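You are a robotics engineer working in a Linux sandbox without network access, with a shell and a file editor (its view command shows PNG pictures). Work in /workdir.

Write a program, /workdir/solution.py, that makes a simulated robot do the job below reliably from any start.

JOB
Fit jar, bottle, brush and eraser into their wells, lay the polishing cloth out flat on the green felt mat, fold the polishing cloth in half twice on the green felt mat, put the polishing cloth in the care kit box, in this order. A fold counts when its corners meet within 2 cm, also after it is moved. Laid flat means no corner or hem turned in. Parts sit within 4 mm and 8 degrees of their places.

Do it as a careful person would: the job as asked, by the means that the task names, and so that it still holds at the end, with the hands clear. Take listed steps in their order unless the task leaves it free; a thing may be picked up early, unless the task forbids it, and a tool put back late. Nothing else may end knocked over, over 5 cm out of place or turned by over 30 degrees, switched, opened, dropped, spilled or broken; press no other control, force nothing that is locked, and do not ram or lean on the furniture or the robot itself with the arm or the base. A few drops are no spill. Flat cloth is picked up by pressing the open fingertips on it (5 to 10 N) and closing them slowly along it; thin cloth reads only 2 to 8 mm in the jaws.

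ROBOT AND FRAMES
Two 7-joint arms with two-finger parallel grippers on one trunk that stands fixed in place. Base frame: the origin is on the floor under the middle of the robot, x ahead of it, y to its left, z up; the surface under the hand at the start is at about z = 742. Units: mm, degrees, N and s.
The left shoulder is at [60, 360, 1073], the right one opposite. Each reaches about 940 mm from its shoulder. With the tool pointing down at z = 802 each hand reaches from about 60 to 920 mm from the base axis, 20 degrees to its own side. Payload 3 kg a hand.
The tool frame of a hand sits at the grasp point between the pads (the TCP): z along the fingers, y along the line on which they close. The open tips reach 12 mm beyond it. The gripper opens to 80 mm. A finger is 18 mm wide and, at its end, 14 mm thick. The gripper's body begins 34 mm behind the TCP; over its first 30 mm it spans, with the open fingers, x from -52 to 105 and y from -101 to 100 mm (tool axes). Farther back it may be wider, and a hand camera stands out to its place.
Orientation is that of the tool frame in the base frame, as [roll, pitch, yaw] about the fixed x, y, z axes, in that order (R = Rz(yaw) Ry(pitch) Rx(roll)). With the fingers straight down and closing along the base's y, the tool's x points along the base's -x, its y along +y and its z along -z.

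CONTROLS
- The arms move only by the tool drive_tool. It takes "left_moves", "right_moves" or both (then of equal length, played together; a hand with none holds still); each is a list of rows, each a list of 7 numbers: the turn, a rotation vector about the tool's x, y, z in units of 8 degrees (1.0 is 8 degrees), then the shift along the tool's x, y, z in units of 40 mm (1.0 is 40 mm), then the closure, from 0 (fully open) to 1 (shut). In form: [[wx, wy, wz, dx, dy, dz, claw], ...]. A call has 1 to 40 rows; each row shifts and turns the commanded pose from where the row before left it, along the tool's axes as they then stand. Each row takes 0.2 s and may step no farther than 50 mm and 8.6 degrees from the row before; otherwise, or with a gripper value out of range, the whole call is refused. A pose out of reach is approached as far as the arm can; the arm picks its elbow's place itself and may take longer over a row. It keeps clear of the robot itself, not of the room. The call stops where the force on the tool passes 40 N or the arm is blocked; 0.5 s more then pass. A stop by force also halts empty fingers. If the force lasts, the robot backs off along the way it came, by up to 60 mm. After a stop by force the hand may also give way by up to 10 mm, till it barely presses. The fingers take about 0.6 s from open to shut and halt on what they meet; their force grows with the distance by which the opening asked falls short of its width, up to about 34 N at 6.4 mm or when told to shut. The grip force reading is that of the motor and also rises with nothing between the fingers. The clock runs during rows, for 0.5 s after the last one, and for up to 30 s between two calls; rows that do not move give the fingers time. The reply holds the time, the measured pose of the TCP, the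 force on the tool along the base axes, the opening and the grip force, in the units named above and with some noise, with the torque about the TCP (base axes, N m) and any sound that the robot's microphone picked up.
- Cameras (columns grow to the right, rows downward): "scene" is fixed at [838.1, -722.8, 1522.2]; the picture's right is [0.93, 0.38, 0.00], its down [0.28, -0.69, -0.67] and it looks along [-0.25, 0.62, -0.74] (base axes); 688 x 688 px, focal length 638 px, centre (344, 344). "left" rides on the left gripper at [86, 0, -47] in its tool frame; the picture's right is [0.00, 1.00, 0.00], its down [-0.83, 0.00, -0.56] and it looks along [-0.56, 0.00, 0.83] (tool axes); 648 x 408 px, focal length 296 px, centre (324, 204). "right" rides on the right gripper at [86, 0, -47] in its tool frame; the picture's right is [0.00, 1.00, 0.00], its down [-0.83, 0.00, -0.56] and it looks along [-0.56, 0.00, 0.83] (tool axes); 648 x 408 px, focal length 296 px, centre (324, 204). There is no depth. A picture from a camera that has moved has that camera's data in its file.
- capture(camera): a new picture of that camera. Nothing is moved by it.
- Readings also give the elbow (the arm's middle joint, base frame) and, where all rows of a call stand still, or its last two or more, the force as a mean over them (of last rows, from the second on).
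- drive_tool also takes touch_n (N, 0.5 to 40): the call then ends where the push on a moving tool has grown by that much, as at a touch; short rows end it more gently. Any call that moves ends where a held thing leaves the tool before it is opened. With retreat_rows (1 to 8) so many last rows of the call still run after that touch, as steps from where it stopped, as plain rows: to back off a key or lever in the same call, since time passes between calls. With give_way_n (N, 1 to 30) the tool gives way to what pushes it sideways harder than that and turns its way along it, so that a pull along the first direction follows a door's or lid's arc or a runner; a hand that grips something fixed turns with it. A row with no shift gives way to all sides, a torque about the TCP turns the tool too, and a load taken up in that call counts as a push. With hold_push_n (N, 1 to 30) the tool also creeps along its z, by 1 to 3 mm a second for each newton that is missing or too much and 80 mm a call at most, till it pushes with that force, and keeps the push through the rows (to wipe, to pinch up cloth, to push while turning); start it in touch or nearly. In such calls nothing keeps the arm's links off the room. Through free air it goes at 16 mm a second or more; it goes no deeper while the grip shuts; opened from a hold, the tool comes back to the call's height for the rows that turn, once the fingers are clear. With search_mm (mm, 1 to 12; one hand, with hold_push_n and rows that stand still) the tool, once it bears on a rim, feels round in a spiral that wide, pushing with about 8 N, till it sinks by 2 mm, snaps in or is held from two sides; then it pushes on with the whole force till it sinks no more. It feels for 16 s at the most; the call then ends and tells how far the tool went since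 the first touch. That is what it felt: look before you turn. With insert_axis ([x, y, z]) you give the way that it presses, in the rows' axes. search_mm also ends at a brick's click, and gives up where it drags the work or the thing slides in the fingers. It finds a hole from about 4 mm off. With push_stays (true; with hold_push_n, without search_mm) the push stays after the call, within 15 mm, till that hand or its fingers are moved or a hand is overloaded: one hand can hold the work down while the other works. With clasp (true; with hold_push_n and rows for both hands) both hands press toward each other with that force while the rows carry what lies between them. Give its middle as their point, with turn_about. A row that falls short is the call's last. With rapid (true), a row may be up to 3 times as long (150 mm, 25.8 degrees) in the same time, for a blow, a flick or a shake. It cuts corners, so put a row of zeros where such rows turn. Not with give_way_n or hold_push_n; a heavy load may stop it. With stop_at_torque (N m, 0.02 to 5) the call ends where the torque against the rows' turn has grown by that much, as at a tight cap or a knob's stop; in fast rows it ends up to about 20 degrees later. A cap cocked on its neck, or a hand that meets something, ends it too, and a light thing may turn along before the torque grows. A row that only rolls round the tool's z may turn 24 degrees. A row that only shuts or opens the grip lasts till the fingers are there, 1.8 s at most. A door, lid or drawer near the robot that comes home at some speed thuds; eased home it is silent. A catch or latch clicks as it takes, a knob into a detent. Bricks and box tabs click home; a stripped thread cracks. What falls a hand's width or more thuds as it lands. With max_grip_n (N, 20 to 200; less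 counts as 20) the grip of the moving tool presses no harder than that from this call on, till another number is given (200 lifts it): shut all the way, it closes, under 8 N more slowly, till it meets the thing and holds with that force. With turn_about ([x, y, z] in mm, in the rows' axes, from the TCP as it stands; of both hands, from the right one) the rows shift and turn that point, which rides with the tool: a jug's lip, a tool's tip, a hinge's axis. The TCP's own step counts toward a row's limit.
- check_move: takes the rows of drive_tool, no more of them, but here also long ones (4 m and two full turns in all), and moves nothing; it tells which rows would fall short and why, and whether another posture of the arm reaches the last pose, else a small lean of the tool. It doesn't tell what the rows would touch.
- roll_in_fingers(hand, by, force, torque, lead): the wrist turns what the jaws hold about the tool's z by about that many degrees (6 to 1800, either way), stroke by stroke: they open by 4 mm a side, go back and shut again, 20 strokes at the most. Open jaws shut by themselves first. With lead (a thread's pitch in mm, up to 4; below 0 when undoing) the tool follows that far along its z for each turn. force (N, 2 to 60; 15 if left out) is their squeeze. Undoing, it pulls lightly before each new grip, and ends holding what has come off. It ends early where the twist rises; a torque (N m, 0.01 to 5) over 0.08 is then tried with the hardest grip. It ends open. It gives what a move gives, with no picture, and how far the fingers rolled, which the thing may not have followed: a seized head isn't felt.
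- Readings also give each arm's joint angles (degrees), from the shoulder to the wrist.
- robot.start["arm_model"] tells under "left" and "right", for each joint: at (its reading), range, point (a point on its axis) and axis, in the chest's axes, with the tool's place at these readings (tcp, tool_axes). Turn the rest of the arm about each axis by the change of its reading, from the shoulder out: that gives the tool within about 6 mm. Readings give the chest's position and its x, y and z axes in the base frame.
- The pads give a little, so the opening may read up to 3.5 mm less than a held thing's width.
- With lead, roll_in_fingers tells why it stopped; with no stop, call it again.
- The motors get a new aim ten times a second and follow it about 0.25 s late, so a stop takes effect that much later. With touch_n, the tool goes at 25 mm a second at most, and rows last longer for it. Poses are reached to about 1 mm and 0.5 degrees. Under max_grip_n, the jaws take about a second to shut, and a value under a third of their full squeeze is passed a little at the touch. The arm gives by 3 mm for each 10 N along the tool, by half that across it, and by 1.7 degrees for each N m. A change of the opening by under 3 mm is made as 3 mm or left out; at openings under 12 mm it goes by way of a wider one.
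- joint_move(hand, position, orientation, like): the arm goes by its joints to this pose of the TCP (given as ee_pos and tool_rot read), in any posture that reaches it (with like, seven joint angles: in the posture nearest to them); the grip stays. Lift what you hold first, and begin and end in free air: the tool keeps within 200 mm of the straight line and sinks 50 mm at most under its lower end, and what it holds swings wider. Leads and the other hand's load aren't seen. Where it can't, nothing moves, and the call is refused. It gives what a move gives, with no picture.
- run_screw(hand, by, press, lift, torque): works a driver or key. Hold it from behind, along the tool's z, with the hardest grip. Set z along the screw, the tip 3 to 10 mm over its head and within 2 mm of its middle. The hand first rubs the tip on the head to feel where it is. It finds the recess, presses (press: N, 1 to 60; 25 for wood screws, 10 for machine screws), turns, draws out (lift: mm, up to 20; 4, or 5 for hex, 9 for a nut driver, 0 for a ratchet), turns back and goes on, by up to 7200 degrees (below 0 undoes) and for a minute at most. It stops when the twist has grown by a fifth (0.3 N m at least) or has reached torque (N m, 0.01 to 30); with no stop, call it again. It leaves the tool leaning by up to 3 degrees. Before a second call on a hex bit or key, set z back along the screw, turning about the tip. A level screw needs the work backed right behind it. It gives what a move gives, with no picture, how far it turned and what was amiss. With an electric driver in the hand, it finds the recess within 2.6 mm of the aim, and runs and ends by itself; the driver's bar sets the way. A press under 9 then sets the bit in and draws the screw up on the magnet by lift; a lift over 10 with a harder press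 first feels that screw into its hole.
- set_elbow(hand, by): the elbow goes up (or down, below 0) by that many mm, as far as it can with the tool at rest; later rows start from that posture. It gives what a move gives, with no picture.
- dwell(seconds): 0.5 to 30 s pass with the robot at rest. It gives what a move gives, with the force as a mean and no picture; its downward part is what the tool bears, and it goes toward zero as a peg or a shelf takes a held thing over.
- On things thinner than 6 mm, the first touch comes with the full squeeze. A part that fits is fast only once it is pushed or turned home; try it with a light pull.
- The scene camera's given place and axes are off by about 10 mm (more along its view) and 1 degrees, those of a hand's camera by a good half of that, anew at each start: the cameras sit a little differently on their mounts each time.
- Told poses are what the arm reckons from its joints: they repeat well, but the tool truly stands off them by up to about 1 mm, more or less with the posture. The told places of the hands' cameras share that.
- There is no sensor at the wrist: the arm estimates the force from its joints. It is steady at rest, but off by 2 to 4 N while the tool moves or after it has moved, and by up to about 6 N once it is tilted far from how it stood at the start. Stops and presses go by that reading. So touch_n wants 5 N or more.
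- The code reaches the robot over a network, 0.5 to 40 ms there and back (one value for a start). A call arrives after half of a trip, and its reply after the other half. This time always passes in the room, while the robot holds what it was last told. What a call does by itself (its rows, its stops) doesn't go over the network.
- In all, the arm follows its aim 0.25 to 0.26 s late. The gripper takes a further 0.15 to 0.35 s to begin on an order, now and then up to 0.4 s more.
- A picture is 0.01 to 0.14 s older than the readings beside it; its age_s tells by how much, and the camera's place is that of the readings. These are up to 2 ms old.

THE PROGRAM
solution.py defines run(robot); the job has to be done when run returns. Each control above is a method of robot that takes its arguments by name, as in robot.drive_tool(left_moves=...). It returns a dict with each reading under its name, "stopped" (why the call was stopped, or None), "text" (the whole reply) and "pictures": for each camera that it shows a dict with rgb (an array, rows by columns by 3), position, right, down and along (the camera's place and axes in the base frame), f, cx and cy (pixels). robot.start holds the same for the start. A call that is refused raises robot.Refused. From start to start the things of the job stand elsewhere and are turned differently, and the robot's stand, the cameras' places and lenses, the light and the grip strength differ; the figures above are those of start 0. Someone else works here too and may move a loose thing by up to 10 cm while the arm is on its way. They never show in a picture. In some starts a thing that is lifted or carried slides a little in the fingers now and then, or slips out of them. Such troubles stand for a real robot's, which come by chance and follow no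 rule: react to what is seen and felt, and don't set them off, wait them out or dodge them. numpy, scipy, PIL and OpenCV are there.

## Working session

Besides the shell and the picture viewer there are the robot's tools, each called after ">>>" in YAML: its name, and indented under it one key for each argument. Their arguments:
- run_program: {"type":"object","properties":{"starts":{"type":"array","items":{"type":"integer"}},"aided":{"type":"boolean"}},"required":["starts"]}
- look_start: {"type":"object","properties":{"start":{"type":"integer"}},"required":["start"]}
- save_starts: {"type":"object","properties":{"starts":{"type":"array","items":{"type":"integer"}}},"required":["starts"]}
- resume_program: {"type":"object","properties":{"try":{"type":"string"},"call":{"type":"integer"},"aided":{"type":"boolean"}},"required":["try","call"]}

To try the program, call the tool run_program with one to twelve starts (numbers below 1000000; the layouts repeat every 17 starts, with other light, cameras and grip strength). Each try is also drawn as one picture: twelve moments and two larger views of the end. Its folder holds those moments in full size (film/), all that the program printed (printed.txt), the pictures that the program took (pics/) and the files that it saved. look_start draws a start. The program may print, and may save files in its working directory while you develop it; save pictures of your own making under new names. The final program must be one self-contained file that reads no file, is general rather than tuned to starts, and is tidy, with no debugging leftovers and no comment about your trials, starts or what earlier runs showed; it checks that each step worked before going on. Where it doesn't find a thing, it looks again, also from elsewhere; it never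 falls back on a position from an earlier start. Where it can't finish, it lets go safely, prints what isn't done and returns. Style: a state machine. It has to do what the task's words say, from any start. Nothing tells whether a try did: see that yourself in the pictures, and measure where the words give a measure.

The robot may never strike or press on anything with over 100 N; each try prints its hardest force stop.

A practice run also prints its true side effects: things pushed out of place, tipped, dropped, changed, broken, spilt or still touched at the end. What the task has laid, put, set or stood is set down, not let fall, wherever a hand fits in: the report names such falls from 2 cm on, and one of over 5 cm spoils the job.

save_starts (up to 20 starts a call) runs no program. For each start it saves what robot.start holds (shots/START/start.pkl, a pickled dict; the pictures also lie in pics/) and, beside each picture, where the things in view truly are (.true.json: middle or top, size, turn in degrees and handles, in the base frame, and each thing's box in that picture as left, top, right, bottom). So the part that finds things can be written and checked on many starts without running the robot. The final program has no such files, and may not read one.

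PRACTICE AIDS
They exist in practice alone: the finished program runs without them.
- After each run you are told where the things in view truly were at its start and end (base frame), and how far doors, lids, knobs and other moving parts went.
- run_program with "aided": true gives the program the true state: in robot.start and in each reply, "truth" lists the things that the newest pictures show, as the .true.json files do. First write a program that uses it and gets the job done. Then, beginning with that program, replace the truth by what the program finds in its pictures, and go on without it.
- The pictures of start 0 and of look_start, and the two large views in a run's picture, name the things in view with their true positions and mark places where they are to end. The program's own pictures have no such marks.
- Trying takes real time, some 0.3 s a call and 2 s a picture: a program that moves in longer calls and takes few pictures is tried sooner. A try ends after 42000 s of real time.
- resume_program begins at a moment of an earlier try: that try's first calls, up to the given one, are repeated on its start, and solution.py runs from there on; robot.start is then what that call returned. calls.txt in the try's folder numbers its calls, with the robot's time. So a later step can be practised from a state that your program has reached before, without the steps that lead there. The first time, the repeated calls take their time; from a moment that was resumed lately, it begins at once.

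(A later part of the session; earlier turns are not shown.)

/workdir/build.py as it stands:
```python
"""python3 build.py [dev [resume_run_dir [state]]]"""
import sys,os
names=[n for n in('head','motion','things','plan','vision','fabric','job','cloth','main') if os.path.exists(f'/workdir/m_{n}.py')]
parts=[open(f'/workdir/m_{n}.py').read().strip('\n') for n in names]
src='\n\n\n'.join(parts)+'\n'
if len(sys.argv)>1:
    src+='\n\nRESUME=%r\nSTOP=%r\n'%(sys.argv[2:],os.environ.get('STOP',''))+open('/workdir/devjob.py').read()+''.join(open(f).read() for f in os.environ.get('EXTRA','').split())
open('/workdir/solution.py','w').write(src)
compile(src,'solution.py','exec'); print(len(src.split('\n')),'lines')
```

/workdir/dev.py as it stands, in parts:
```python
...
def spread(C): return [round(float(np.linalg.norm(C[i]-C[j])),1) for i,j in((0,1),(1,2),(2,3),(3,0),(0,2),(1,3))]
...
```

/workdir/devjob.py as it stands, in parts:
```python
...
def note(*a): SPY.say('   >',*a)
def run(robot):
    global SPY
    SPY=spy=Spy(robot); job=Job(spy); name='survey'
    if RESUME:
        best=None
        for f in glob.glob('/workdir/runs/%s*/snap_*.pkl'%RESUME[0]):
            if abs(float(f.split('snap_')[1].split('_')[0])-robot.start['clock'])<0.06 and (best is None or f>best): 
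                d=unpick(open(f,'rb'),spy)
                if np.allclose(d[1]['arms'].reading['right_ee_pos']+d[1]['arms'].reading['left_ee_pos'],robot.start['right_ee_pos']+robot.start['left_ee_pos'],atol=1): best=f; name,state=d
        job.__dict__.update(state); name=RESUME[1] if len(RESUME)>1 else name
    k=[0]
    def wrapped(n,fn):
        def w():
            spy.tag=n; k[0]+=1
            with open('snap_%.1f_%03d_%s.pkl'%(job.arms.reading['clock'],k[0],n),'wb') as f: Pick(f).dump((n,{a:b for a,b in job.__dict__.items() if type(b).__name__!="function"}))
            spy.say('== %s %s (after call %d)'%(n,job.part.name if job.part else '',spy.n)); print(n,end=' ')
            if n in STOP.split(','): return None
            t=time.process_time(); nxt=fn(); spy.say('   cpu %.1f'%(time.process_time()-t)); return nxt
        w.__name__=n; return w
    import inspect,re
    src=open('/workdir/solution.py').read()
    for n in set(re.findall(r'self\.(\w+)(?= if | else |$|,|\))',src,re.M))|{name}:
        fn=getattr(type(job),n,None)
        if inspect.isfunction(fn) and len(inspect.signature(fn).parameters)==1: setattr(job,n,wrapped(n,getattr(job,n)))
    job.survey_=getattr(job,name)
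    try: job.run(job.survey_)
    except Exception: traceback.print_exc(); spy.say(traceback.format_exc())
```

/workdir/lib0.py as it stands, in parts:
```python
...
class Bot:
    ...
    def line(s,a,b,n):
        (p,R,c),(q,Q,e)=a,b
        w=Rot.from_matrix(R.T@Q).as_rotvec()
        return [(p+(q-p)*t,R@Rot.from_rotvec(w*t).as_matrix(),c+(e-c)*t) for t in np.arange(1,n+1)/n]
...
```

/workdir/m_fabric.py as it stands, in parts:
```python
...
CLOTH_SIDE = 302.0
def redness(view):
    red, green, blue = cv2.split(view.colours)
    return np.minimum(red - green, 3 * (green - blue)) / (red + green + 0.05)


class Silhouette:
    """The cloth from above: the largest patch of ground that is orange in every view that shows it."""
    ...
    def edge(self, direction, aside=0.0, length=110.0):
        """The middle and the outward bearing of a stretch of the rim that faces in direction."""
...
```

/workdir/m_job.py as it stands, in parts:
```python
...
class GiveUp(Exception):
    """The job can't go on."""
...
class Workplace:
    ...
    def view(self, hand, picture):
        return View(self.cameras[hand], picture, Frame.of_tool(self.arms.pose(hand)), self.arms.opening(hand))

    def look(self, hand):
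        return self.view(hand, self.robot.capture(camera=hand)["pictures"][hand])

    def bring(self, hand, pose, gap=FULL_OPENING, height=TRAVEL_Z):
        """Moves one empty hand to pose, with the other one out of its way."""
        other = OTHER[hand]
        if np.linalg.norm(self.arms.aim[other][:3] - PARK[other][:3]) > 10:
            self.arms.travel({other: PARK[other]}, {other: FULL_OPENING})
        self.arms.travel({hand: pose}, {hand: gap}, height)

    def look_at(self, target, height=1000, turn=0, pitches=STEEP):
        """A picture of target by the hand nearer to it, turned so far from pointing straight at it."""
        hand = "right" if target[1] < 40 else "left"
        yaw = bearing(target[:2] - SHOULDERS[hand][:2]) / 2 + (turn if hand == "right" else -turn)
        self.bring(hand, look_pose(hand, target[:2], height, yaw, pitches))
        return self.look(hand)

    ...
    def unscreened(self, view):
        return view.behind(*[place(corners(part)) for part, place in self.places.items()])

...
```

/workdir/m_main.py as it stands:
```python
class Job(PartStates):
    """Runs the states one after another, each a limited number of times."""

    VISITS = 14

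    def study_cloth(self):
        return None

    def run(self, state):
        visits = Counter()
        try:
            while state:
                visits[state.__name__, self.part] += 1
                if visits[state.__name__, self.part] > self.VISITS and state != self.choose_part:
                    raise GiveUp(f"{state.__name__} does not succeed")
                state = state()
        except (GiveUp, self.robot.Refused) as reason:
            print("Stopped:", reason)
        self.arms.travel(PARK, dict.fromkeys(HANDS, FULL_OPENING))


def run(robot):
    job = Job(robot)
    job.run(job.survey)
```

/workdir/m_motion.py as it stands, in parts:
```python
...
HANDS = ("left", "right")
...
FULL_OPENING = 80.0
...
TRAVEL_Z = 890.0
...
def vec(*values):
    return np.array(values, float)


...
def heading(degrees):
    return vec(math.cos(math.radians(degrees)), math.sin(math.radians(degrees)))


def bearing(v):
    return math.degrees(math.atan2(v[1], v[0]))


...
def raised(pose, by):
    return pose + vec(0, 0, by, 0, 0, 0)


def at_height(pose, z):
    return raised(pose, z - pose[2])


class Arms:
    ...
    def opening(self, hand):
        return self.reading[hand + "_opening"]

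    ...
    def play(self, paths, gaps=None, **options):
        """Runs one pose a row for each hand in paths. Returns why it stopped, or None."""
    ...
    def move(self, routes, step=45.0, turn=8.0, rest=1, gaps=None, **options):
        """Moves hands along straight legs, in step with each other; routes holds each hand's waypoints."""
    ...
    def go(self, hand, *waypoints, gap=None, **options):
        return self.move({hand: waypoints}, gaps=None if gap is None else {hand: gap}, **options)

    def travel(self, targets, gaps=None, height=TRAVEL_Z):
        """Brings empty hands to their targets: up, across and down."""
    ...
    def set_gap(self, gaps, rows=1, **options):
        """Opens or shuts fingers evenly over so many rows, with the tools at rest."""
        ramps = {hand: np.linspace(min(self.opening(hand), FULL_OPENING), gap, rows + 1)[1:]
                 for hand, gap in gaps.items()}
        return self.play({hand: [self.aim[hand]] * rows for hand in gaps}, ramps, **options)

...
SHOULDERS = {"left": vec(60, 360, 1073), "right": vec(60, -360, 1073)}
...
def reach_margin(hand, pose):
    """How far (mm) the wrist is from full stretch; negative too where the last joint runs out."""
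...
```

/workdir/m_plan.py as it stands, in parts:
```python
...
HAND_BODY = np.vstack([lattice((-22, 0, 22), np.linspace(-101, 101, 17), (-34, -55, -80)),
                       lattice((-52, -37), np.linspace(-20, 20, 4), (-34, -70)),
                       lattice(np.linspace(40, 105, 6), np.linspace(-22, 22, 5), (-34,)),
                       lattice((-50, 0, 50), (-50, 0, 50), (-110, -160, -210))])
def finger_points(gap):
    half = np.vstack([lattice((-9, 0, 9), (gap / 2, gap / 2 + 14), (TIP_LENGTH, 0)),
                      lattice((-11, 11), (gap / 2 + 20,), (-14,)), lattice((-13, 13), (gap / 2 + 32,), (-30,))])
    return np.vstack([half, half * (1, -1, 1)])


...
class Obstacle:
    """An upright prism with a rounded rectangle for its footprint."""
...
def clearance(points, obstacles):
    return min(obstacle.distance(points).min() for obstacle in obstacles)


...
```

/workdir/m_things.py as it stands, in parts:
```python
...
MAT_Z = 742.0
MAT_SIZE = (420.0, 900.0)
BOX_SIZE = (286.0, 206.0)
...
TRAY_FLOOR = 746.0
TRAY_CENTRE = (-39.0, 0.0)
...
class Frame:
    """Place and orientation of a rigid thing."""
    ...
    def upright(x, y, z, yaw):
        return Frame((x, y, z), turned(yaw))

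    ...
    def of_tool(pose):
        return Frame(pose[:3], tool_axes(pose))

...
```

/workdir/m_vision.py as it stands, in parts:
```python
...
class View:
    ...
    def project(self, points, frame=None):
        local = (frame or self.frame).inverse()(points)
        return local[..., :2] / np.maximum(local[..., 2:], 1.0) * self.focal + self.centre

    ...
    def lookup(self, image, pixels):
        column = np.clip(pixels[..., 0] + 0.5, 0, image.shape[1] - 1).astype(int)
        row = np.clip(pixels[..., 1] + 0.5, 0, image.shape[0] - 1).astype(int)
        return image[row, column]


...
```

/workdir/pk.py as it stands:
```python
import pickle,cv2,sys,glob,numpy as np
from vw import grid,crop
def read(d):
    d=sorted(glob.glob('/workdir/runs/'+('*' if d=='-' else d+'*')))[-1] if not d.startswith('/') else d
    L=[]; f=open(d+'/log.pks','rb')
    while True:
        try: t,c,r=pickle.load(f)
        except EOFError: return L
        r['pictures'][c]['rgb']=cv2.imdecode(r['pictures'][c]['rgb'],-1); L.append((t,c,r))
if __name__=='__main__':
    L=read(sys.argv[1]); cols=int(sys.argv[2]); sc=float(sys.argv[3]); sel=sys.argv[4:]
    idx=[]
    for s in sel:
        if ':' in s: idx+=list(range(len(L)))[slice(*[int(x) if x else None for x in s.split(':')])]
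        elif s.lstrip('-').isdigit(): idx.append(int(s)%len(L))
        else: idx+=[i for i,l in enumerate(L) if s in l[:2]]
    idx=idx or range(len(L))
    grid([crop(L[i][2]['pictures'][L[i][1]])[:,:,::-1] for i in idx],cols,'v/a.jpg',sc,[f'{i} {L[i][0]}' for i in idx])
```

View /workdir/v/a.jpg

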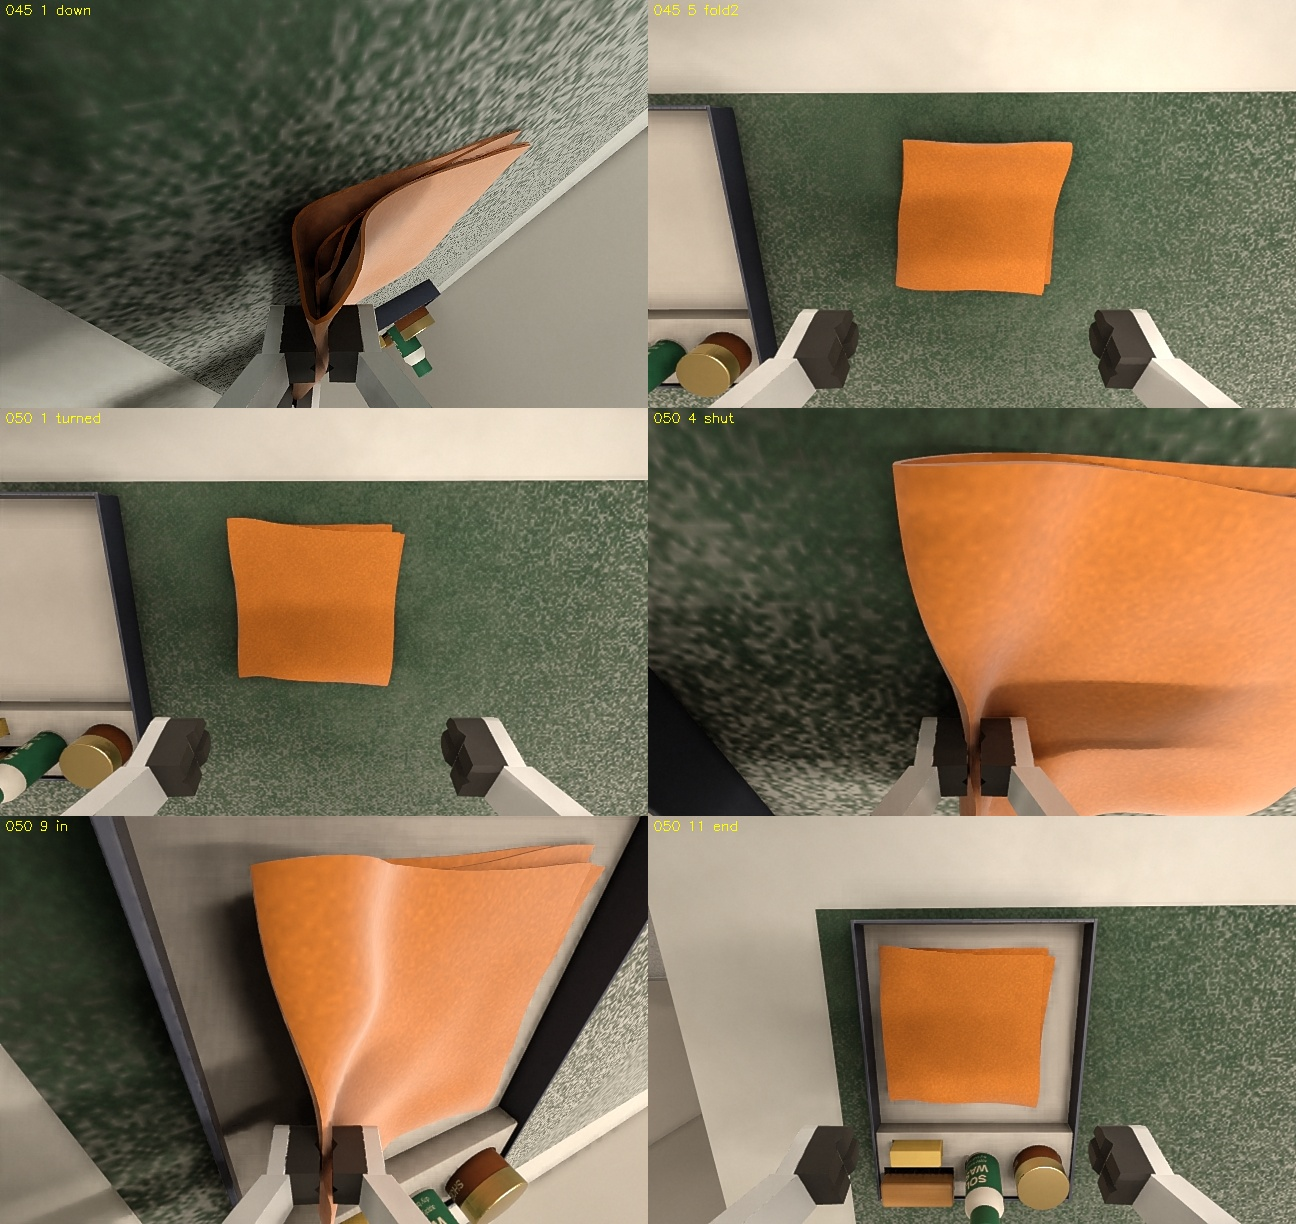

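```bash
cd /workdir; cat > m_cloth.py <<'E'
# ---------------------------------------------------------------------------
# The cloth
# ---------------------------------------------------------------------------

HALF = CLOTH_SIDE / 2
PRESS_N = 5
CLOTH_GRIP_N = 20
AHEAD, LEFT, BACK, RIGHT = 0.0, 90.0, 180.0, -90.0
SMOOTHING = (RIGHT, LEFT, RIGHT, AHEAD, BACK)


@dataclass(frozen=True)
class Fold:
    """Both hands pinch the line to fold, lift it and lay it down toward the robot.

    Each row of path holds the way toward the robot, the height and the lean of the fingers.
    """
    insets: tuple
    pitch: float
    gap: float
    force: float
    least: tuple
    path: tuple


FIRST_FOLD = Fold((35, 35), 0, 44, 8, (1.2, 1.2),
                  ((0, 800, 0), (0, 830, 0), (-50, 900, 0), (-20, 880, 0), (40, 830, 0), (100, 785, 0), (130, 763, 0)))
SECOND_FOLD = Fold((12, 16), 20, 54, 20, (2.7, 2.2),
                   ((0, 800, 0), (0, 860, 0), (-30, 900, 0), (-75, 908, 0), (-65, 892, 0), (-15, 867, 8), (15, 844, 15),
                    (60, 808, 25), (95, 790, 30), (120, 784, 30)))


class ClothStates(PartStates):
    """The states that smooth the cloth, fold it and put it away. Each returns the next state."""

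    cloth = None
    strokes = 0

    @property
    def home(self):
        """Where the flat cloth is folded."""
        return vec(self.mat.origin[0] - 35, max(0.0, self.box.origin[1] + BOX_SIZE[1] / 2 + 195))

    def see_cloth(self, level=MAT_Z + 2):
        """Looks from above, from one place after another, till the cloth's whole rim has been seen."""
        target = self.cloth.centre if self.cloth else self.mat((0, 270, 0))
        views = []
        for turn, elsewhere in ((0, (0, 0)), (40, (0, 300)), (-40, (-60, -300)), (0, (-250, 0)), (70, (0, 0))):
            views.append(self.unscreened(self.look_at(target, 1020, turn)))
            cloth = Silhouette(views, self.mat.origin, level)
            if cloth.whole:
                self.cloth = cloth
                return cloth
            target = (cloth.centre + cloth.cut.mean(axis=0)) / 2 if cloth.found else self.mat((*elsewhere, 0))
        raise GiveUp("the cloth was not found")

    def cloth_stayed(self, hand, slack):
        return self.cloth.stayed(self.unscreened(self.look(hand)), slack)

    def plan_slide(self, start, end):
        """The hand and poses that get farthest along a slide; start and end are x, y and the fingers' line."""
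        fence = Obstacle(self.mat @ Frame.upright(0, MAT_SIZE[1] / 2 + 115, 0, 0), (500, 100), 0, TRAVEL_Z)
        obstacles, choices = self.obstacles() + [fence], []
        for hand, flip, pitch in product(HANDS, (-180, 0, 180), (0, 10, 18)):
            poses = [vec(x, y, MAT_Z + 17 + 0.08 * pitch, yaw + flip, pitch, 0) for x, y, yaw in np.linspace(start, end, 21)]
            margins = [min(reach_margin(hand, pose), 3 * clearance(Frame.of_tool(pose)(PRESSING_HAND), obstacles))
                       for pose in poses]
            count = next((k for k, margin in enumerate(margins) if margin < 0), len(poses))
            if count > 1:
                twist = abs(poses[count // 2][3] - bearing(poses[count // 2][:2] - SHOULDERS[hand][:2]))
                choices.append((count - pitch / 20 + min(40, *margins[:count]) / 40 - twist / 400, hand, poses[0], poses[count - 1]))
        return max(choices, key=lambda choice: choice[0])[1:] if choices else None

    def slide_cloth(self, start, end, slack=20):
        """Presses the open fingertips on the cloth and slides it over the mat. Returns the way that is left."""
        plan, arms = self.plan_slide(start, end), self.arms
        if plan is None:
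            return None
        hand, first, last = plan
        self.bring(hand, at_height(first, TRAVEL_Z))
        if not self.cloth_stayed(hand, slack):
            return np.inf
        arms.go(hand, raised(first, 25), rest=0)
        arms.go(hand, first, step=12, rest=0)
        arms.play({hand: [arms.aim[hand]] * 3}, hold_push_n=PRESS_N)
        arms.go(hand, at_height(last, arms.aim[hand][2]), step=25, turn=5, rest=0, hold_push_n=PRESS_N)
        arms.go(hand, raised(arms.aim[hand], 50), step=30, rest=0)
        self.cloth.centre = self.cloth.centre + (last - first)[:2] * 0.7
        return np.linalg.norm(last[:2] - end[:2])

    def study_cloth(self):
        cloth = self.see_cloth()
        if cloth.flat and np.all(np.abs(cloth.centre - self.home) < 25) and abs(cloth.yaw) < 10:
            return self.fold_once
        return self.smooth_cloth

    def smooth_cloth(self):
        """Draws the cloth out by one side after another; what trails behind unrolls on the felt."""
        cloth, home = self.cloth, self.home
        way = SMOOTHING[self.strokes % len(SMOOTHING)]
        bunched = cloth.share < 0.5
        point, facing = cloth.edge(way + cloth.yaw, -40 * (bunched and way == RIGHT))
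        point = point - heading(facing) * (14 if cloth.share < 0.8 else 20)
        goal = home + heading(way) * (HALF - 20)
        if way in (LEFT, RIGHT):
            goal[0] = point[0] + home[0] - 20 - cloth.centre[0] if not bunched else home[0] - 20
            if way == LEFT:
                goal[1] = self.mat.origin[1] + 355
            elif cloth.share < 0.9:
                goal[1] = self.box.origin[1] + BOX_SIZE[1] / 2 + 85
        goal += heading(way) * max(0.0, 25 - (goal - point) @ heading(way))
        left = self.slide_cloth(vec(*point, facing), vec(*goal, way))
        self.strokes += left is None or left < 30
        return self.study_cloth

    def pinch(self, poses, fold):
        """Presses the open fingertips on the cloth and closes them along it. Returns whether both hands hold."""
        arms = self.arms
        touch = MAT_Z + 14.5 + fold.pitch / 10
        arms.move({hand: [at_height(pose, touch + 3)] for hand, pose in poses.items()}, step=15)
        pressed = {hand: at_height(pose, touch - 0.55 * fold.force) for hand, pose in poses.items()}
        arms.move({hand: [pose] for hand, pose in pressed.items()}, step=3)
        for gap in (34, 18, 0):
            for _ in range(5):
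                now = max(arms.opening(hand) for hand in poses)
                gaps = np.linspace(now, gap, 1 + max(1, round((now - gap) / 5)))[1:] if gap else [0]
                if gap and now < gap + 3:
                    break
                if not arms.play({hand: [pressed[hand]] * len(gaps) for hand in poses}, dict.fromkeys(poses, gaps),
                                 max_grip_n=CLOTH_GRIP_N):
                    break
                arms.move({hand: [pressed[hand]] for hand in poses}, gaps={hand: arms.opening(hand) for hand in poses})
        arms.gap.update(dict.fromkeys(poses, 0.0))
        return all(least < arms.opening(hand) < 12 for hand, least in zip(HANDS, fold.least))

    def fold(self, fold):
        """Folds the cloth across its length. Returns whether the hands held it to the end."""
        cloth, arms = self.cloth, self.arms
        near_left, near_right, far_right, far_left = cloth.corners(cloth.yaw)
        yaw = bearing(far_left + far_right - near_left - near_right)
        middle = (near_left + near_right + far_right + far_left) / 4
        poses = {}
        for hand, side, inset in zip(HANDS, (1, -1), fold.insets):
            point, _ = cloth.edge(yaw + 90 * side, length=40)
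            point += heading(yaw) * ((middle - point) @ heading(yaw)) - side * inset * heading(yaw + 90)
            poses[hand] = vec(*point, MAT_Z + 45, yaw - 90 * side, fold.pitch, -side * fold.force / 32)
        apart = {hand: pose - vec(*heading(pose[3]) * 50, 0, 0, 0, 0) for hand, pose in poses.items()}
        arms.travel({hand: at_height(pose, TRAVEL_Z) for hand, pose in apart.items()}, dict.fromkeys(HANDS, fold.gap))
        if not all(self.cloth_stayed(hand, 8) for hand in HANDS):
            return None
        arms.move({hand: [poses[hand]] for hand in HANDS}, step=30)
        held = self.pinch(poses, fold)

        def waypoints(rows):
            return {hand: [vec(*(poses[hand][:2] - heading(yaw) * way), z, *poses[hand][3:5], side * lean)
                           for way, z, lean in rows] for hand, side in zip(HANDS, (1, -1))}

        if held:
            held = not arms.move(waypoints(fold.path[:-6 if fold.pitch else 3]), step=22, rest=2)
            held = not arms.move(waypoints(fold.path[-6 if fold.pitch else 3:]), step=15, rest=0) and held
        arms.set_gap(dict.fromkeys(HANDS, 22))
        lean = fold.path[-1][2] * held
        arms.move({hand: [arms.aim[hand] + vec(*heading(yaw) * -lean, 40, 0, 0, 0)] for hand in HANDS}, step=15, rest=0)
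        arms.move({hand: [at_height(apart[hand], TRAVEL_Z)] for hand in HANDS}, rest=0)
        self.cloth.centre = middle - heading(yaw) * 70 * held
        return held

    def fold_once(self):
        if self.fold(FIRST_FOLD) is None:
            return self.study_cloth
        return self.turn_strip

    def turn_strip(self):
        """Turns the once folded cloth a quarter, so that its open side faces left."""
        cloth = self.see_cloth()
        yaw = cloth.yaw
        self.slide_cloth(vec(*cloth.centre, yaw), vec(*self.home, 90))
        self.cloth.centre = self.home
        return self.fold_twice

    def fold_twice(self):
        self.see_cloth()
        if self.fold(SECOND_FOLD) is None:
            return self.fold_twice
        return self.turn_packet

    def turn_packet(self):
        """Turns the folded cloth a quarter, so that its last fold faces the box."""
        cloth = self.see_cloth()
        tray = self.box((*TRAY_CENTRE, 0))
        self.slide_cloth(vec(*cloth.centre, cloth.yaw), vec(tray[0], max(tray[1] + 250, -60), 90))
        return self.stow_cloth

    def stow_cloth(self):
        cloth, arms = self.see_cloth(), self.arms
        point, facing = cloth.edge(RIGHT + cloth.yaw)
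        tray = self.box((*TRAY_CENTRE, 0))

        def at(way, z, lean=0):
            return vec(*(point + heading(facing) * way), z, facing + 90, 0, lean)

        self.bring("right", at(-12, TRAVEL_Z), 34)
        self.look("right")
        arms.go("right", at(-12, 790), rest=0)
        arms.go("right", at(-12, 762), step=8)
        gaps = np.linspace(34, 14, 5)[1:]
        arms.play({"right": [at(3 - gap / 2, 762) for gap in gaps]}, {"right": gaps})
        arms.play({"right": [at(-1, 762)]}, {"right": 0}, max_grip_n=CLOTH_GRIP_N)
        arms.set_gap({"right": 0})
        self.look("right")

        def over_tray(way, z):
            return vec(*self.box((TRAY_CENTRE[0], -way, 0))[:2], z, self.box.yaw, 0, 25)

        arms.go("right", at(0, 790), at(20, 825, 10), over_tray(-65, 825), over_tray(13, 820), over_tray(58, 800),
                over_tray(73, 786), step=15)
        arms.set_gap({"right": 20})
        arms.go("right", over_tray(88, 820), step=15)
        self.cloth.centre = tray[:2]
        return self.check_all

    def check_all(self):
        self.see_cloth(TRAY_FLOOR + 3)
        return None


PRESSING_HAND = np.vstack([HAND_BODY, finger_points(FULL_OPENING)])
E
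cat >> m_fabric.py <<'E'

    @property
    def flat(self):
        corners = self.corners(self.yaw)
        sides = np.linalg.norm(corners - np.roll(corners, 1, axis=0), axis=1)
        return self.share > 0.985 and sides.min() > CLOTH_SIDE - 10

    def stayed(self, view, slack):
        """Whether a later picture still shows cloth all over it, but for slack along the rim."""
        points = self.points[::23]
        points = points[[cv2.pointPolygonTest(self.rim.astype(np.float32), point.tolist(), True) > slack for point in points]]
        pixels = view.project(np.insert(points, 2, MAT_Z + 2, axis=1))
        shown = view.lookup(view.clear, pixels)
        return np.sum(view.lookup(redness(view), pixels)[shown] < 0.07) < 8 + 0.01 * shown.sum()
E
python3 - <<'E'
import re
s=open('/workdir/m_main.py').read()
s=s.replace('class Job(PartStates)','class Job(ClothStates)').replace('''    def study_cloth(self):
        return None

''','')
open('/workdir/m_main.py','w').write(s)
s=open('/workdir/devjob.py').read()
s=s.replace('''def run(robot):
    global SPY''','''def spread(C): return [round(float(np.linalg.norm(np.subtract(C[i],C[j])))) for i,j in((0,1),(1,2),(2,3),(3,0),(0,2),(1,3))]
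_see=ClothStates.see_cloth
def see_noted(self,*a,**k):
    c=_see(self,*a,**k); K=c.corners(c.yaw); t=SPY.known.get('polishing cloth')
    note('cloth share %.3f yaw %.1f'%(c.share,c.yaw),c.centre.round(),K.astype(int).tolist(),spread(K),'TRUE',t and (spread(t[0]),t[2:]))
    return c
ClothStates.see_cloth=see_noted
def run(robot):
    global SPY''')
s=s.replace("if inspect.isfunction(fn) and len(inspect.signature(fn).parameters)==1:","if inspect.isfunction(fn) and len(inspect.signature(fn).parameters)==1 and 'def %s(self)'%n in src:")
open('/workdir/devjob.py','w').write(s)
E
python3 build.py dev 056 study_cloth; for s in 8 18 19 21 24 27 28 29 32; do grep -H "== study_cloth" runs/056_start$s/trace.txt; done
```

```text
1617 lines
runs/056_start8/trace.txt:== study_cloth  (after call 137)
runs/056_start18/trace.txt:== study_cloth  (after call 198)
runs/056_start19/trace.txt:== study_cloth  (after call 114)
runs/056_start21/trace.txt:== study_cloth  (after call 102)
runs/056_start24/trace.txt:== study_cloth  (after call 105)
runs/056_start27/trace.txt:== study_cloth  (after call 137)
runs/056_start28/trace.txt:== study_cloth  (after call 101)
runs/056_start29/trace.txt:== study_cloth  (after call 107)
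runs/056_start32/trace.txt:== study_cloth  (after call 107)
```

>>> resume_program:
  try: "056_start21"
  call: 102
  aided: true

```text
start 21: the program ran to its end; ended at 460 s after 237 calls; force stops 0; side effects: none; picture: runs/058_start21/film.png
truly, at the start (base frame, mm): shoe cream jar middle [575.0, 49.0, 763.0], turned 173.0 degrees; sole wash bottle middle [753.0, 34.0, 788.0], turned 107.0 degrees; polish brush middle [727.0, -106.0, 760.0], turned 113.0 degrees; suede eraser middle [575.0, -182.0, 758.0], turned 45.0 degrees; polishing cloth middle [705.0, 215.0, 753.0], its own corners [[593.0, 294.0, 744.0], [530.0, 177.0, 743.0], [818.0, 170.0, 743.0], [873.0, 269.0, 750.0]], 38% lying open; green felt mat top [710.0, -65.0, 742.0], turned 90.0 degrees; care kit box top [616.0, -370.0, 746.0], turned -90.0 degrees; care kit box middle [655.0, -370.0, 755.0], turned -90.0 degrees; number one cube middle [580.0, 490.0, 754.0], turned -96.0 degrees; harbour style block middle [642.0, 495.0, 754.0], turned -87.0 degrees
truly, at the end (base frame, mm): shoe cream jar middle [757.0, -304.0, 771.0], turned 173.0 degrees; sole wash bottle middle [757.0, -361.0, 796.0], turned 108.0 degrees; polish brush middle [773.0, -428.0, 768.0], turned 90.0 degrees; suede eraser middle [736.0, -427.0, 766.0], turned 90.0 degrees; polishing cloth middle [608.0, -50.0, 746.0], its own corners [[501.0, -160.0, 743.0], [553.0, 92.0, 744.0], [553.0, 89.0, 745.0], [506.0, -141.0, 744.0]], 47% lying open; green felt mat top [710.0, -65.0, 742.0], turned 90.0 degrees; care kit box top [616.0, -370.0, 746.0], turned -90.0 degrees; dune style block middle [580.0, 580.0, 754.0], turned -90.0 degrees; care kit box middle [655.0, -370.0, 755.0],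 turned -90.0 degrees
study_cloth smooth_cloth study_cloth smooth_cloth study_cloth smooth_cloth study_cloth smooth_cloth study_cloth smooth_cloth study_cloth smooth_cloth study_cloth smooth_cloth study_cloth smooth_cloth study_cloth smooth_cloth study_cloth smooth_cloth study_cloth fold_once turn_strip fold_twice turn_packet stow_cloth check_all
```

```bash
cd /workdir; grep -E "^==|   >|stopped|truth polishing" runs/058_start21/trace.txt | cut -c1-260 | grep -v "truth" | head -70
```

```text
== study_cloth  (after call 0)
   > cloth share 0.397 yaw 5.6 [702. 218.] [[591, 292], [541, 143], [860, 177], [880, 270]] [157, 321, 95, 290, 293, 362] TRUE ([133, 288, 113, 281, 257, 355], (0.38, 774.0))
== smooth_cloth  (after call 8)
== study_cloth  (after call 16)
   > cloth share 0.405 yaw -7.2 [701. 211.] [[591, 293], [539, 153], [849, 172], [878, 255]] [149, 311, 88, 290, 285, 354] TRUE ([120, 283, 105, 283, 256, 346], (0.42, 772.0))
== smooth_cloth  (after call 26)
== study_cloth  (after call 34)
   > cloth share 0.498 yaw 2.1 [701. 219.] [[555, 285], [543, 144], [856, 165], [849, 302]] [142, 314, 137, 294, 324, 344] TRUE ([101, 283, 138, 295, 285, 337], (0.48, 777.0))
== smooth_cloth  (after call 37)
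== study_cloth  (after call 47)
   > cloth share 0.755 yaw -3.6 [687. -74.] [[553, 52], [533, -192], [839, -165], [849, 29]] [245, 307, 194, 297, 359, 386] TRUE ([196, 284, 148, 297, 302, 367], (0.74, 763.0))
== smooth_cloth  (after call 53)
== study_cloth  (after call 61)
   > cloth share 0.765 yaw 1.8 [691. -62.] [[545, 49], [541, -189], [854, -135], [844, 59]] [238, 318, 194, 299, 360, 392] TRUE ([196, 288, 154, 299, 304, 374], (0.75, 765.0))
== smooth_cloth  (after call 67)
== study_cloth  (after call 75)
   > cloth share 0.769 yaw 2.0 [692. -62.] [[545, 50], [542, -189], [854, -134], [844, 61]] [239, 317, 195, 299, 360, 392] TRUE ([196, 289, 153, 299, 304, 374], (0.76, 765.0))
== smooth_cloth  (after call 81)
== study_cloth  (after call 81)
   > cloth share 0.769 yaw 2.0 [692. -62.] [[545, 49], [542, -189], [854, -134], [845, 60]] [238, 317, 194, 300, 359, 392] TRUE ([196, 289, 153, 299, 304, 374], (0.76, 765.0))
== smooth_cloth  (after call 87)
== study_cloth  (after call 95)
   > cloth share 0.794 yaw -4.0 [667. -22.] [[528, 116], [514, -148], [815, -130], [832, 79]] [264, 302, 210, 306, 378, 391] TRUE ([231, 289, 174, 303, 339, 374], (0.77, 766.0))
== smooth_cloth  (after call 101)
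== study_cloth  (after call 109)
   > cloth share 0.788 yaw -5.0 [661. -73.] [[530, 72], [509, -194], [796, -191], [828, 21]] [267, 287, 214, 302, 374, 385] TRUE ([232, 278, 178, 302, 339, 369], (0.78, 764.0))
== smooth_cloth  (after call 115)
== study_cloth  (after call 125)
   > cloth share 1.027 yaw -1.4 [671. 149.] [[518, 305], [511, 3], [816, -7], [824, 300]] [302, 305, 307, 306, 431, 431] TRUE ([304, 305, 308, 303, 431, 431], (1.0, 749.0))
== smooth_cloth  (after call 131)
== study_cloth  (after call 141)
   > cloth share 1.028 yaw 0.6 [651.   8.] [[493, 159], [496, -143], [803, -140], [793, 169]] [302, 307, 309, 300, 431, 431] TRUE ([303, 308, 309, 300, 431, 431], (1.0, 747.0))
== fold_once  (after call 149)
== turn_strip  (after call 164)
   > cloth share 0.530 yaw 0.8 [577.   5.] [[494, 159], [501, -157], [656, -143], [642, 167]] [316, 156, 310, 148, 343, 353] TRUE ([307, 4, 308, 3, 308, 307], (0.53, 762.0))
== fold_twice  (after call 177)
   > cloth share 0.530 yaw -3.6 [673.  -1.] [[518, 78], [515, -71], [828, -91], [828, 66]] [149, 314, 157, 310, 353, 342] TRUE ([306, 4, 307, 3, 307, 306], (0.52, 762.0))
#191 t=391.0 real 30 n=4 {'max_grip_n': 20} stopped in row 4 (right hand): the held thing left the tool; the commanded pose is now the measured one | l [676.1, 68.1, 757.7] [-178.9, 19.9, 87.2] F[-2.3, -0.1, 3.4] o34.2 g1 | r [673.3, -58.8, 759.2] [-179.6, 19.
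#193 t=394.2 real 19 n=3 {'max_grip_n': 20} stopped in row 3 (left hand): the held thing left the tool; the commanded pose is now the measured one | l [677.0, 68.6, 757.8] [-179.3, 20.1, 87.1] F[-0.1, -0.5, 5.7] o17.1 g0 | r [674.2, -58.4, 759.2] [-179.6, 20.1
== turn_packet  (after call 198)
   > cloth share 0.487 yaw -5.8 [667.  -8.] [[517, 65], [525, -76], [798, -105], [822, 47]] [141, 275, 154, 306, 328, 321] TRUE ([305, 6, 278, 23, 298, 284], (0.48, 765.0))
== stow_cloth  (after call 214)
   > cloth share 0.477 yaw -11.6 [611. -50.] [[553, 93], [500, -160], [645, -207], [707, 82]] [258, 152, 296, 154, 314, 318] TRUE ([257, 3, 235, 20, 254, 238], (0.47, 770.0))
== check_all  (after call 229)
   > cloth share 0.459 yaw -11.4 [610. -49.] [[553, 90], [503, -159], [642, -204], [706, 81]] [254, 146, 292, 153, 307, 314] TRUE ([257, 3, 235, 20, 254, 238], (0.47, 770.0))
```

```bash
cd /workdir; python3 pk.py 058_start21 5 0.39 study_cloth turn_strip fold_twice turn_packet stow_cloth check_all
```

```text
(no output)
```

View /workdir/v/a.jpg

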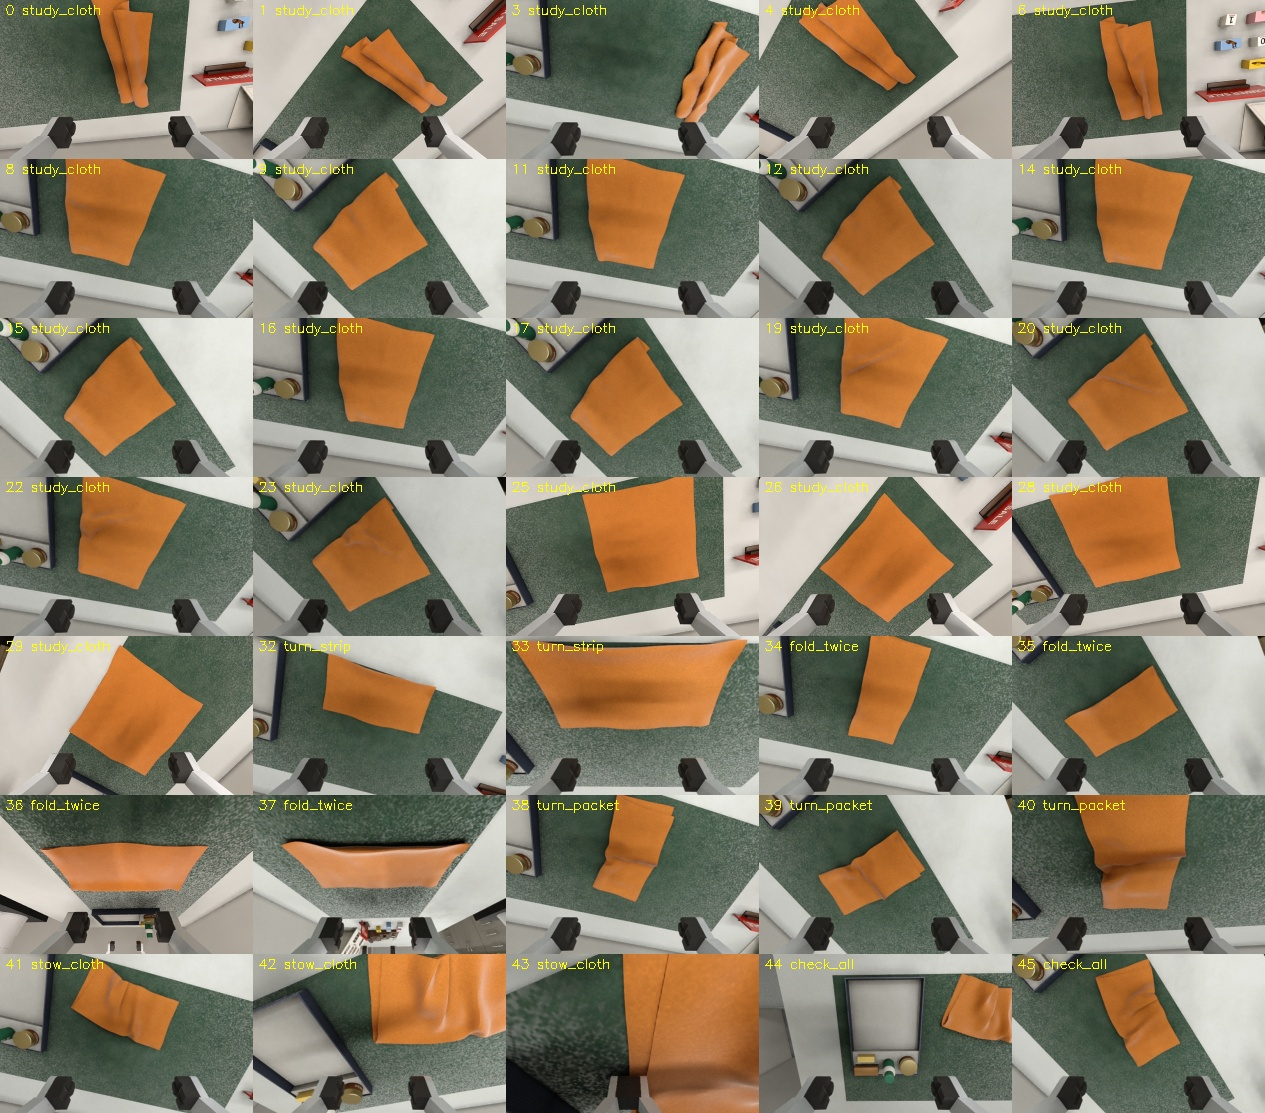

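```bash
cd /workdir; T=runs/058_start21/trace.txt; grep -E "^#(9|1[0-6]|2[7-9]|3[0-4]|3[8-9]|4[0-7]) " $T | cut -c1-200; echo; grep -E "^#(15[4-9]|16[0-4]|18[5-9]|19[0-8]) " $T | cut -c1-330
```

```text
#9 t=146.1 real 2 n=1   | l [649.6, 184.1, 1019.9] [-180.0, -19.9, 132.4] F[0.4, -1.2, 1.5] o80.0 g0
#10 t=148.0 real 3 n=7   | l [665.4, 172.7, 890.4] [-179.8, 9.9, 98.6] F[0.8, 0.9, 1.0] o80.0 g0
#11 pic 2 left smooth_cloth
#12 t=149.2 real 3 n=3   | l [665.0, 172.8, 785.6] [-179.9, 9.9, 98.6] F[0.0, 1.2, 2.2] o80.0 g0
#13 t=150.4 real 8 n=3   | l [665.2, 172.3, 761.1] [-179.8, 9.9, 98.6] F[1.3, -1.6, 3.5] o80.0 g0
#14 t=151.5 real 8 n=3 {'hold_push_n': 5}  | l [665.5, 172.6, 760.4] [-179.6, 9.9, 98.7] F[0.7, -0.9, 5.9] o80.0 g0
#15 t=155.1 real 10 n=15 {'hold_push_n': 5}  | l [654.8, -181.5, 760.3] [179.7, 9.8, 89.8] F[2.5, -1.1, -1.0] o80.0 g0
#16 t=156.2 real 2 n=2   | l [654.1, -181.6, 810.9] [179.6, 9.9, 89.9] F[0.8, -0.2, 0.5] o80.0 g0
#27 t=173.3 real 2 n=1   | l [756.7, 235.4, 1018.7] [-179.8, -10.0, 134.4] F[0.7, 0.2, 0.3] o80.0 g0
#28 t=177.3 real 9 n=17   | l [706.3, 259.9, 890.4] [-179.9, -0.1, -98.1] F[0.6, -0.2, 1.9] o80.0 g0
#29 pic 5 left smooth_cloth
#30 t=178.5 real 3 n=3   | l [706.2, 260.0, 785.2] [-179.9, -0.1, -98.3] F[0.7, 0.3, 1.0] o80.0 g0
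#31 t=179.7 real 6 n=3   | l [706.1, 260.2, 759.6] [-179.9, -0.1, -98.2] F[0.0, 0.3, 1.8] o80.0 g0
#32 t=180.8 real 11 n=3 {'hold_push_n': 5}  | l [705.7, 260.1, 757.4] [-179.9, -0.1, -98.3] F[0.2, 0.7, 1.3] o80.0 g0
#33 t=182.0 real 12 n=3 {'hold_push_n': 5}  | l [654.9, 290.4, 756.2] [-179.9, 0.1, -90.0] F[0.8, -1.7, 4.8] o80.0 g0
#34 t=183.0 real 7 n=2   | l [654.6, 291.1, 804.5] [179.9, 0.1, -90.0] F[-0.8, -0.5, 0.5] o80.0 g0
#38 t=188.7 real 2 n=1   | l [691.6, 230.2, 1019.6] [179.8, -20.2, 174.2] F[0.9, -1.3, 1.7] o80.0 g0
#39 t=191.0 real 6 n=9   | l [430.1, 419.3, 998.7] [-180.0, 0.2, 179.8] F[-0.4, -1.4, 1.7] o80.0 g0
#40 t=191.8 real 2 n=1   | r [430.1, -440.0, 1001.6] [-179.9, -0.5, -180.0] F[0.9, 0.5, -0.9] o79.8 g0
#41 t=195.6 real 9 n=16   | r [664.4, 156.6, 891.9] [-179.9, 9.9, -91.3] F[0.9, 1.9, -0.1] o79.8 g0
#42 pic 7 right smooth_cloth
#43 t=196.9 real 3 n=3   | r [665.0, 155.8, 787.2] [-179.8, 10.2, -91.2] F[1.2, 0.8, 0.5] o79.8 g0
#44 t=198.0 real 6 n=3   | r [664.4, 156.3, 761.5] [-179.9, 10.1, -91.2] F[1.3, 1.4, -0.4] o79.8 g0
#45 t=199.1 real 11 n=3 {'hold_push_n': 5}  | r [665.1, 157.3, 757.7] [-179.9, 10.2, -91.2] F[0.3, 0.0, 3.9] o79.8 g0
#46 t=202.5 real 34 n=14 {'hold_push_n': 5}  | r [655.9, -178.4, 757.5] [180.0, 10.3, -90.2] F[2.8, 7.3, 16.0] o79.8 g0
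#47 t=203.4 real 9 n=2   | r [653.9, -181.8, 798.2] [180.0, 10.0, -90.1] F[0.8, 0.9, -0.5] o79.8 g0

#154 t=329.7 real 2 n=5   | l [644.2, 127.6, 787.2] [-179.6, 0.0, 91.2] F[0.1, 1.5, 1.2] o44.1 g0 | r [648.8, -115.3, 787.1] [179.8, -0.1, -88.8] F[0.1, 1.8, 0.3] o44.7 g0
#155 t=330.9 real 4 n=3   | l [644.9, 127.4, 760.1] [-179.6, 0.0, 91.2] F[0.6, 0.4, 1.5] o44.1 g0 | r [648.2, -114.8, 760.0] [179.8, -0.1, -88.8] F[0.9, 1.9, -0.8] o44.7 g0
#156 t=332.8 real 9 n=4   | l [645.3, 127.4, 755.9] [180.0, -0.1, 91.3] F[-1.4, 1.5, 8.1] o44.1 g0 | r [649.8, -114.7, 756.2] [-179.9, 0.0, -88.8] F[1.4, 1.3, 6.6] o43.8 g0
#157 t=334.4 real 12 n=2 {'max_grip_n': 20}  | l [645.3, 127.2, 755.9] [179.8, -0.1, 91.2] F[0.0, 0.5, 6.4] o33.6 g0 | r [649.9, -114.6, 756.2] [179.9, 0.1, -88.8] F[0.9, 1.1, 6.5] o33.6 g1
#158 t=341.5 real 46 n=3 {'max_grip_n': 20}  | l [645.5, 127.1, 755.9] [179.9, 0.1, 91.2] F[2.0, 0.7, 5.3] o16.8 g0 | r [649.9, -114.5, 756.2] [-179.9, 0.1, -88.7] F[2.3, 1.9, 8.1] o17.1 g1
#159 t=343.7 real 23 n=1 {'max_grip_n': 20}  | l [645.5, 127.1, 755.9] [179.9, -0.1, 91.1] F[1.8, -0.3, 6.6] o2.3 g23 | r [649.6, -114.5, 756.2] [180.0, 0.3, -88.7] F[1.2, 2.2, 6.8] o2.3 g23
#160 t=346.5 real 22 n=11   | l [694.0, 128.5, 900.5] [-179.9, -0.1, 91.1] F[-0.2, -1.3, 0.6] o2.3 g23 | r [698.3, -114.8, 900.3] [-180.0, 0.1, -88.6] F[-0.7, 1.4, -0.9] o2.3 g23
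#161 t=350.4 real 44 n=17   | l [514.6, 125.1, 763.9] [-179.9, -0.1, 91.0] F[0.6, -0.4, 1.5] o2.3 g22 | r [518.4, -118.7, 763.9] [-179.9, 0.1, -88.6] F[0.3, 1.7, 0.0] o2.3 g22
#162 t=351.6 real 13 n=1   | l [514.6, 125.1, 763.8] [-179.9, -0.1, 91.1] F[0.8, 0.2, 0.8] o22.3 g0 | r [518.5, -118.7, 763.9] [-179.9, 0.1, -88.6] F[0.1, 0.7, 0.5] o22.3 g0
#163 t=352.7 real 11 n=3   | l [515.0, 124.7, 803.4] [180.0, -0.1, 91.0] F[0.7, 0.9, 0.8] o22.3 g0 | r [519.0, -119.1, 803.4] [-179.9, 0.0, -88.6] F[-0.1, 2.0, -0.1] o22.3 g0
#164 t=354.1 real 4 n=4   | l [643.8, 177.0, 890.8] [-179.7, 0.0, 91.0] F[1.1, -0.9, 1.5] o22.3 g0 | r [650.1, -166.1, 891.1] [179.7, 0.2, -88.5] F[-0.2, 1.8, 0.8] o22.3 g0
#185 t=383.9 real 8 n=13   | l [678.7, 119.8, 891.0] [-179.3, 20.4, 87.0] F[-0.3, -1.1, 0.4] o55.7 g0 | r [667.5, -108.6, 890.4] [179.2, 20.0, -93.1] F[1.7, 0.8, -1.9] o53.1 g0
#186 pic 36 left fold_twice
#187 pic 37 right fold_twice
#188 t=385.6 real 4 n=5   | l [675.5, 69.3, 788.2] [-179.3, 20.4, 87.1] F[0.1, -0.5, -0.9] o55.7 g0 | r [669.2, -58.7, 786.6] [179.2, 19.9, -93.1] F[0.4, 1.4, 0.3] o53.1 g0
#189 t=386.8 real 9 n=3   | l [676.1, 68.8, 762.5] [-179.3, 20.4, 87.1] F[-0.6, 0.1, 1.4] o55.7 g0 | r [671.3, -58.8, 764.7] [180.0, 20.0, -92.7] F[2.2, 2.2, 5.5] o53.1 g1
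#190 t=388.5 real 19 n=6   | l [676.1, 68.6, 757.5] [-179.1, 20.4, 87.2] F[-2.6, -1.6, 18.1] o52.8 g2 | r [670.9, -59.0, 758.7] [-179.9, 19.9, -92.8] F[-4.4, -2.3, 22.7] o52.8 g0
#191 t=391.0 real 30 n=4 {'max_grip_n': 20} stopped in row 4 (right hand): the held thing left the tool; the commanded pose is now the measured one | l [676.1, 68.1, 757.7] [-178.9, 19.9, 87.2] F[-2.3, -0.1, 3.4] o34.2 g1 | r [673.3, -58.8, 759.2] [-179.6, 19.8, -92.7] F[-0.3, 0.1, 3.4] o32.5 g0
#192 t=391.9 real 11 n=2   | l [676.5, 68.2, 757.6] [-179.2, 20.3, 87.1] F[-6.5, -2.4, 21.5] o34.5 g2 | r [673.2, -59.0, 758.9] [-179.7, 20.3, -92.8] F[2.8, -0.8, 20.0] o32.5 g1
#193 t=394.2 real 19 n=3 {'max_grip_n': 20} stopped in row 3 (left hand): the held thing left the tool; the commanded pose is now the measured one | l [677.0, 68.6, 757.8] [-179.3, 20.1, 87.1] F[-0.1, -0.5, 5.7] o17.1 g0 | r [674.2, -58.4, 759.2] [-179.6, 20.1, -92.5] F[-0.1, 2.1, 4.2] o17.4 g1
#194 t=395.1 real 7 n=2   | l [677.0, 68.7, 757.7] [-179.6, 20.3, 87.0] F[-2.4, -2.1, 19.0] o17.1 g2 | r [674.0, -58.3, 758.8] [-179.7, 20.2, -92.7] F[4.2, -1.0, 19.6] o17.4 g0
#195 t=396.7 real 14 n=1 {'max_grip_n': 20}  | l [677.6, 69.2, 757.8] [-179.9, 20.3, 86.9] F[-1.7, -0.8, 17.3] o2.6 g24 | r [674.2, -57.9, 758.9] [-179.5, 20.2, -92.7] F[5.8, 0.2, 16.7] o2.6 g12
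#196 t=403.5 real 73 n=1   | l [677.9, 69.1, 758.3] [-179.8, 20.3, 87.0] F[1.5, -0.3, 1.6] o22.3 g0 | r [674.5, -57.4, 759.5] [-179.5, 20.1, -92.6] F[0.8, 2.2, -1.5] o22.3 g0
#197 t=404.8 real 8 n=3   | l [675.9, 70.1, 788.4] [-179.4, 20.1, 87.1] F[-0.9, -0.6, 0.8] o22.6 g0 | r [668.9, -58.3, 787.4] [179.3, 20.1, -93.0] F[0.6, 0.6, -1.3] o22.3 g0
#198 t=405.9 real 2 n=3   | l [678.5, 120.2, 890.5] [-179.3, 20.1, 87.1] F[0.0, -1.3, -0.1] o22.6 g0 | r [666.4, -108.0, 889.7] [179.3, 20.2, -93.0] F[1.1, 2.3, -2.1] o22.3 g0
```

```bash
cd /workdir; cut -c1-200 runs/012_start10/trace.txt | grep -v pic; python3 pk.py 058_start21 3 0.66 2 3 5 6 7 8
```

```text
#2 t=179.5 real 5 n=14   | l [683.8, 202.3, 850.4] [179.9, -0.1, 83.4] F[-1.9, -0.1, 0.6] o80.0 g0
#4 t=180.6 real 2 n=2   | l [683.9, 202.4, 790.5] [179.9, -0.1, 83.4] F[-0.3, -0.3, 0.6] o80.0 g0
#5 t=181.5 real 4 n=2   | l [683.8, 202.4, 762.3] [179.9, 0.0, 83.4] F[-0.4, -0.3, 0.7] o80.0 g0
#6 t=182.6 real 7 n=3 {'hold_push_n': 5}  | l [684.3, 202.1, 760.7] [-179.9, 0.0, 83.4] F[0.2, -1.2, 3.6] o80.0 g0
#9 t=184.0 real 9 n=4 {'hold_push_n': 5}  | l [684.5, 152.7, 755.8] [-179.8, -0.2, 83.3] F[0.5, 2.1, 5.7] o80.0 g0
#12 t=185.4 real 7 n=4 {'hold_push_n': 5}  | l [684.6, 103.0, 755.9] [-179.8, -0.2, 83.3] F[1.7, 2.0, 6.4] o80.0 g0
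#15 t=187.7 real 12 n=8 {'hold_push_n': 5}  | l [684.4, -97.6, 755.9] [-179.7, -0.2, 83.2] F[1.0, 1.9, 6.8] o80.0 g0
#18 t=191.5 real 8 n=16   | l [657.9, -48.4, 948.4] [-179.8, -14.7, -179.7] F[0.6, -1.2, 0.0] o80.0 g0
```

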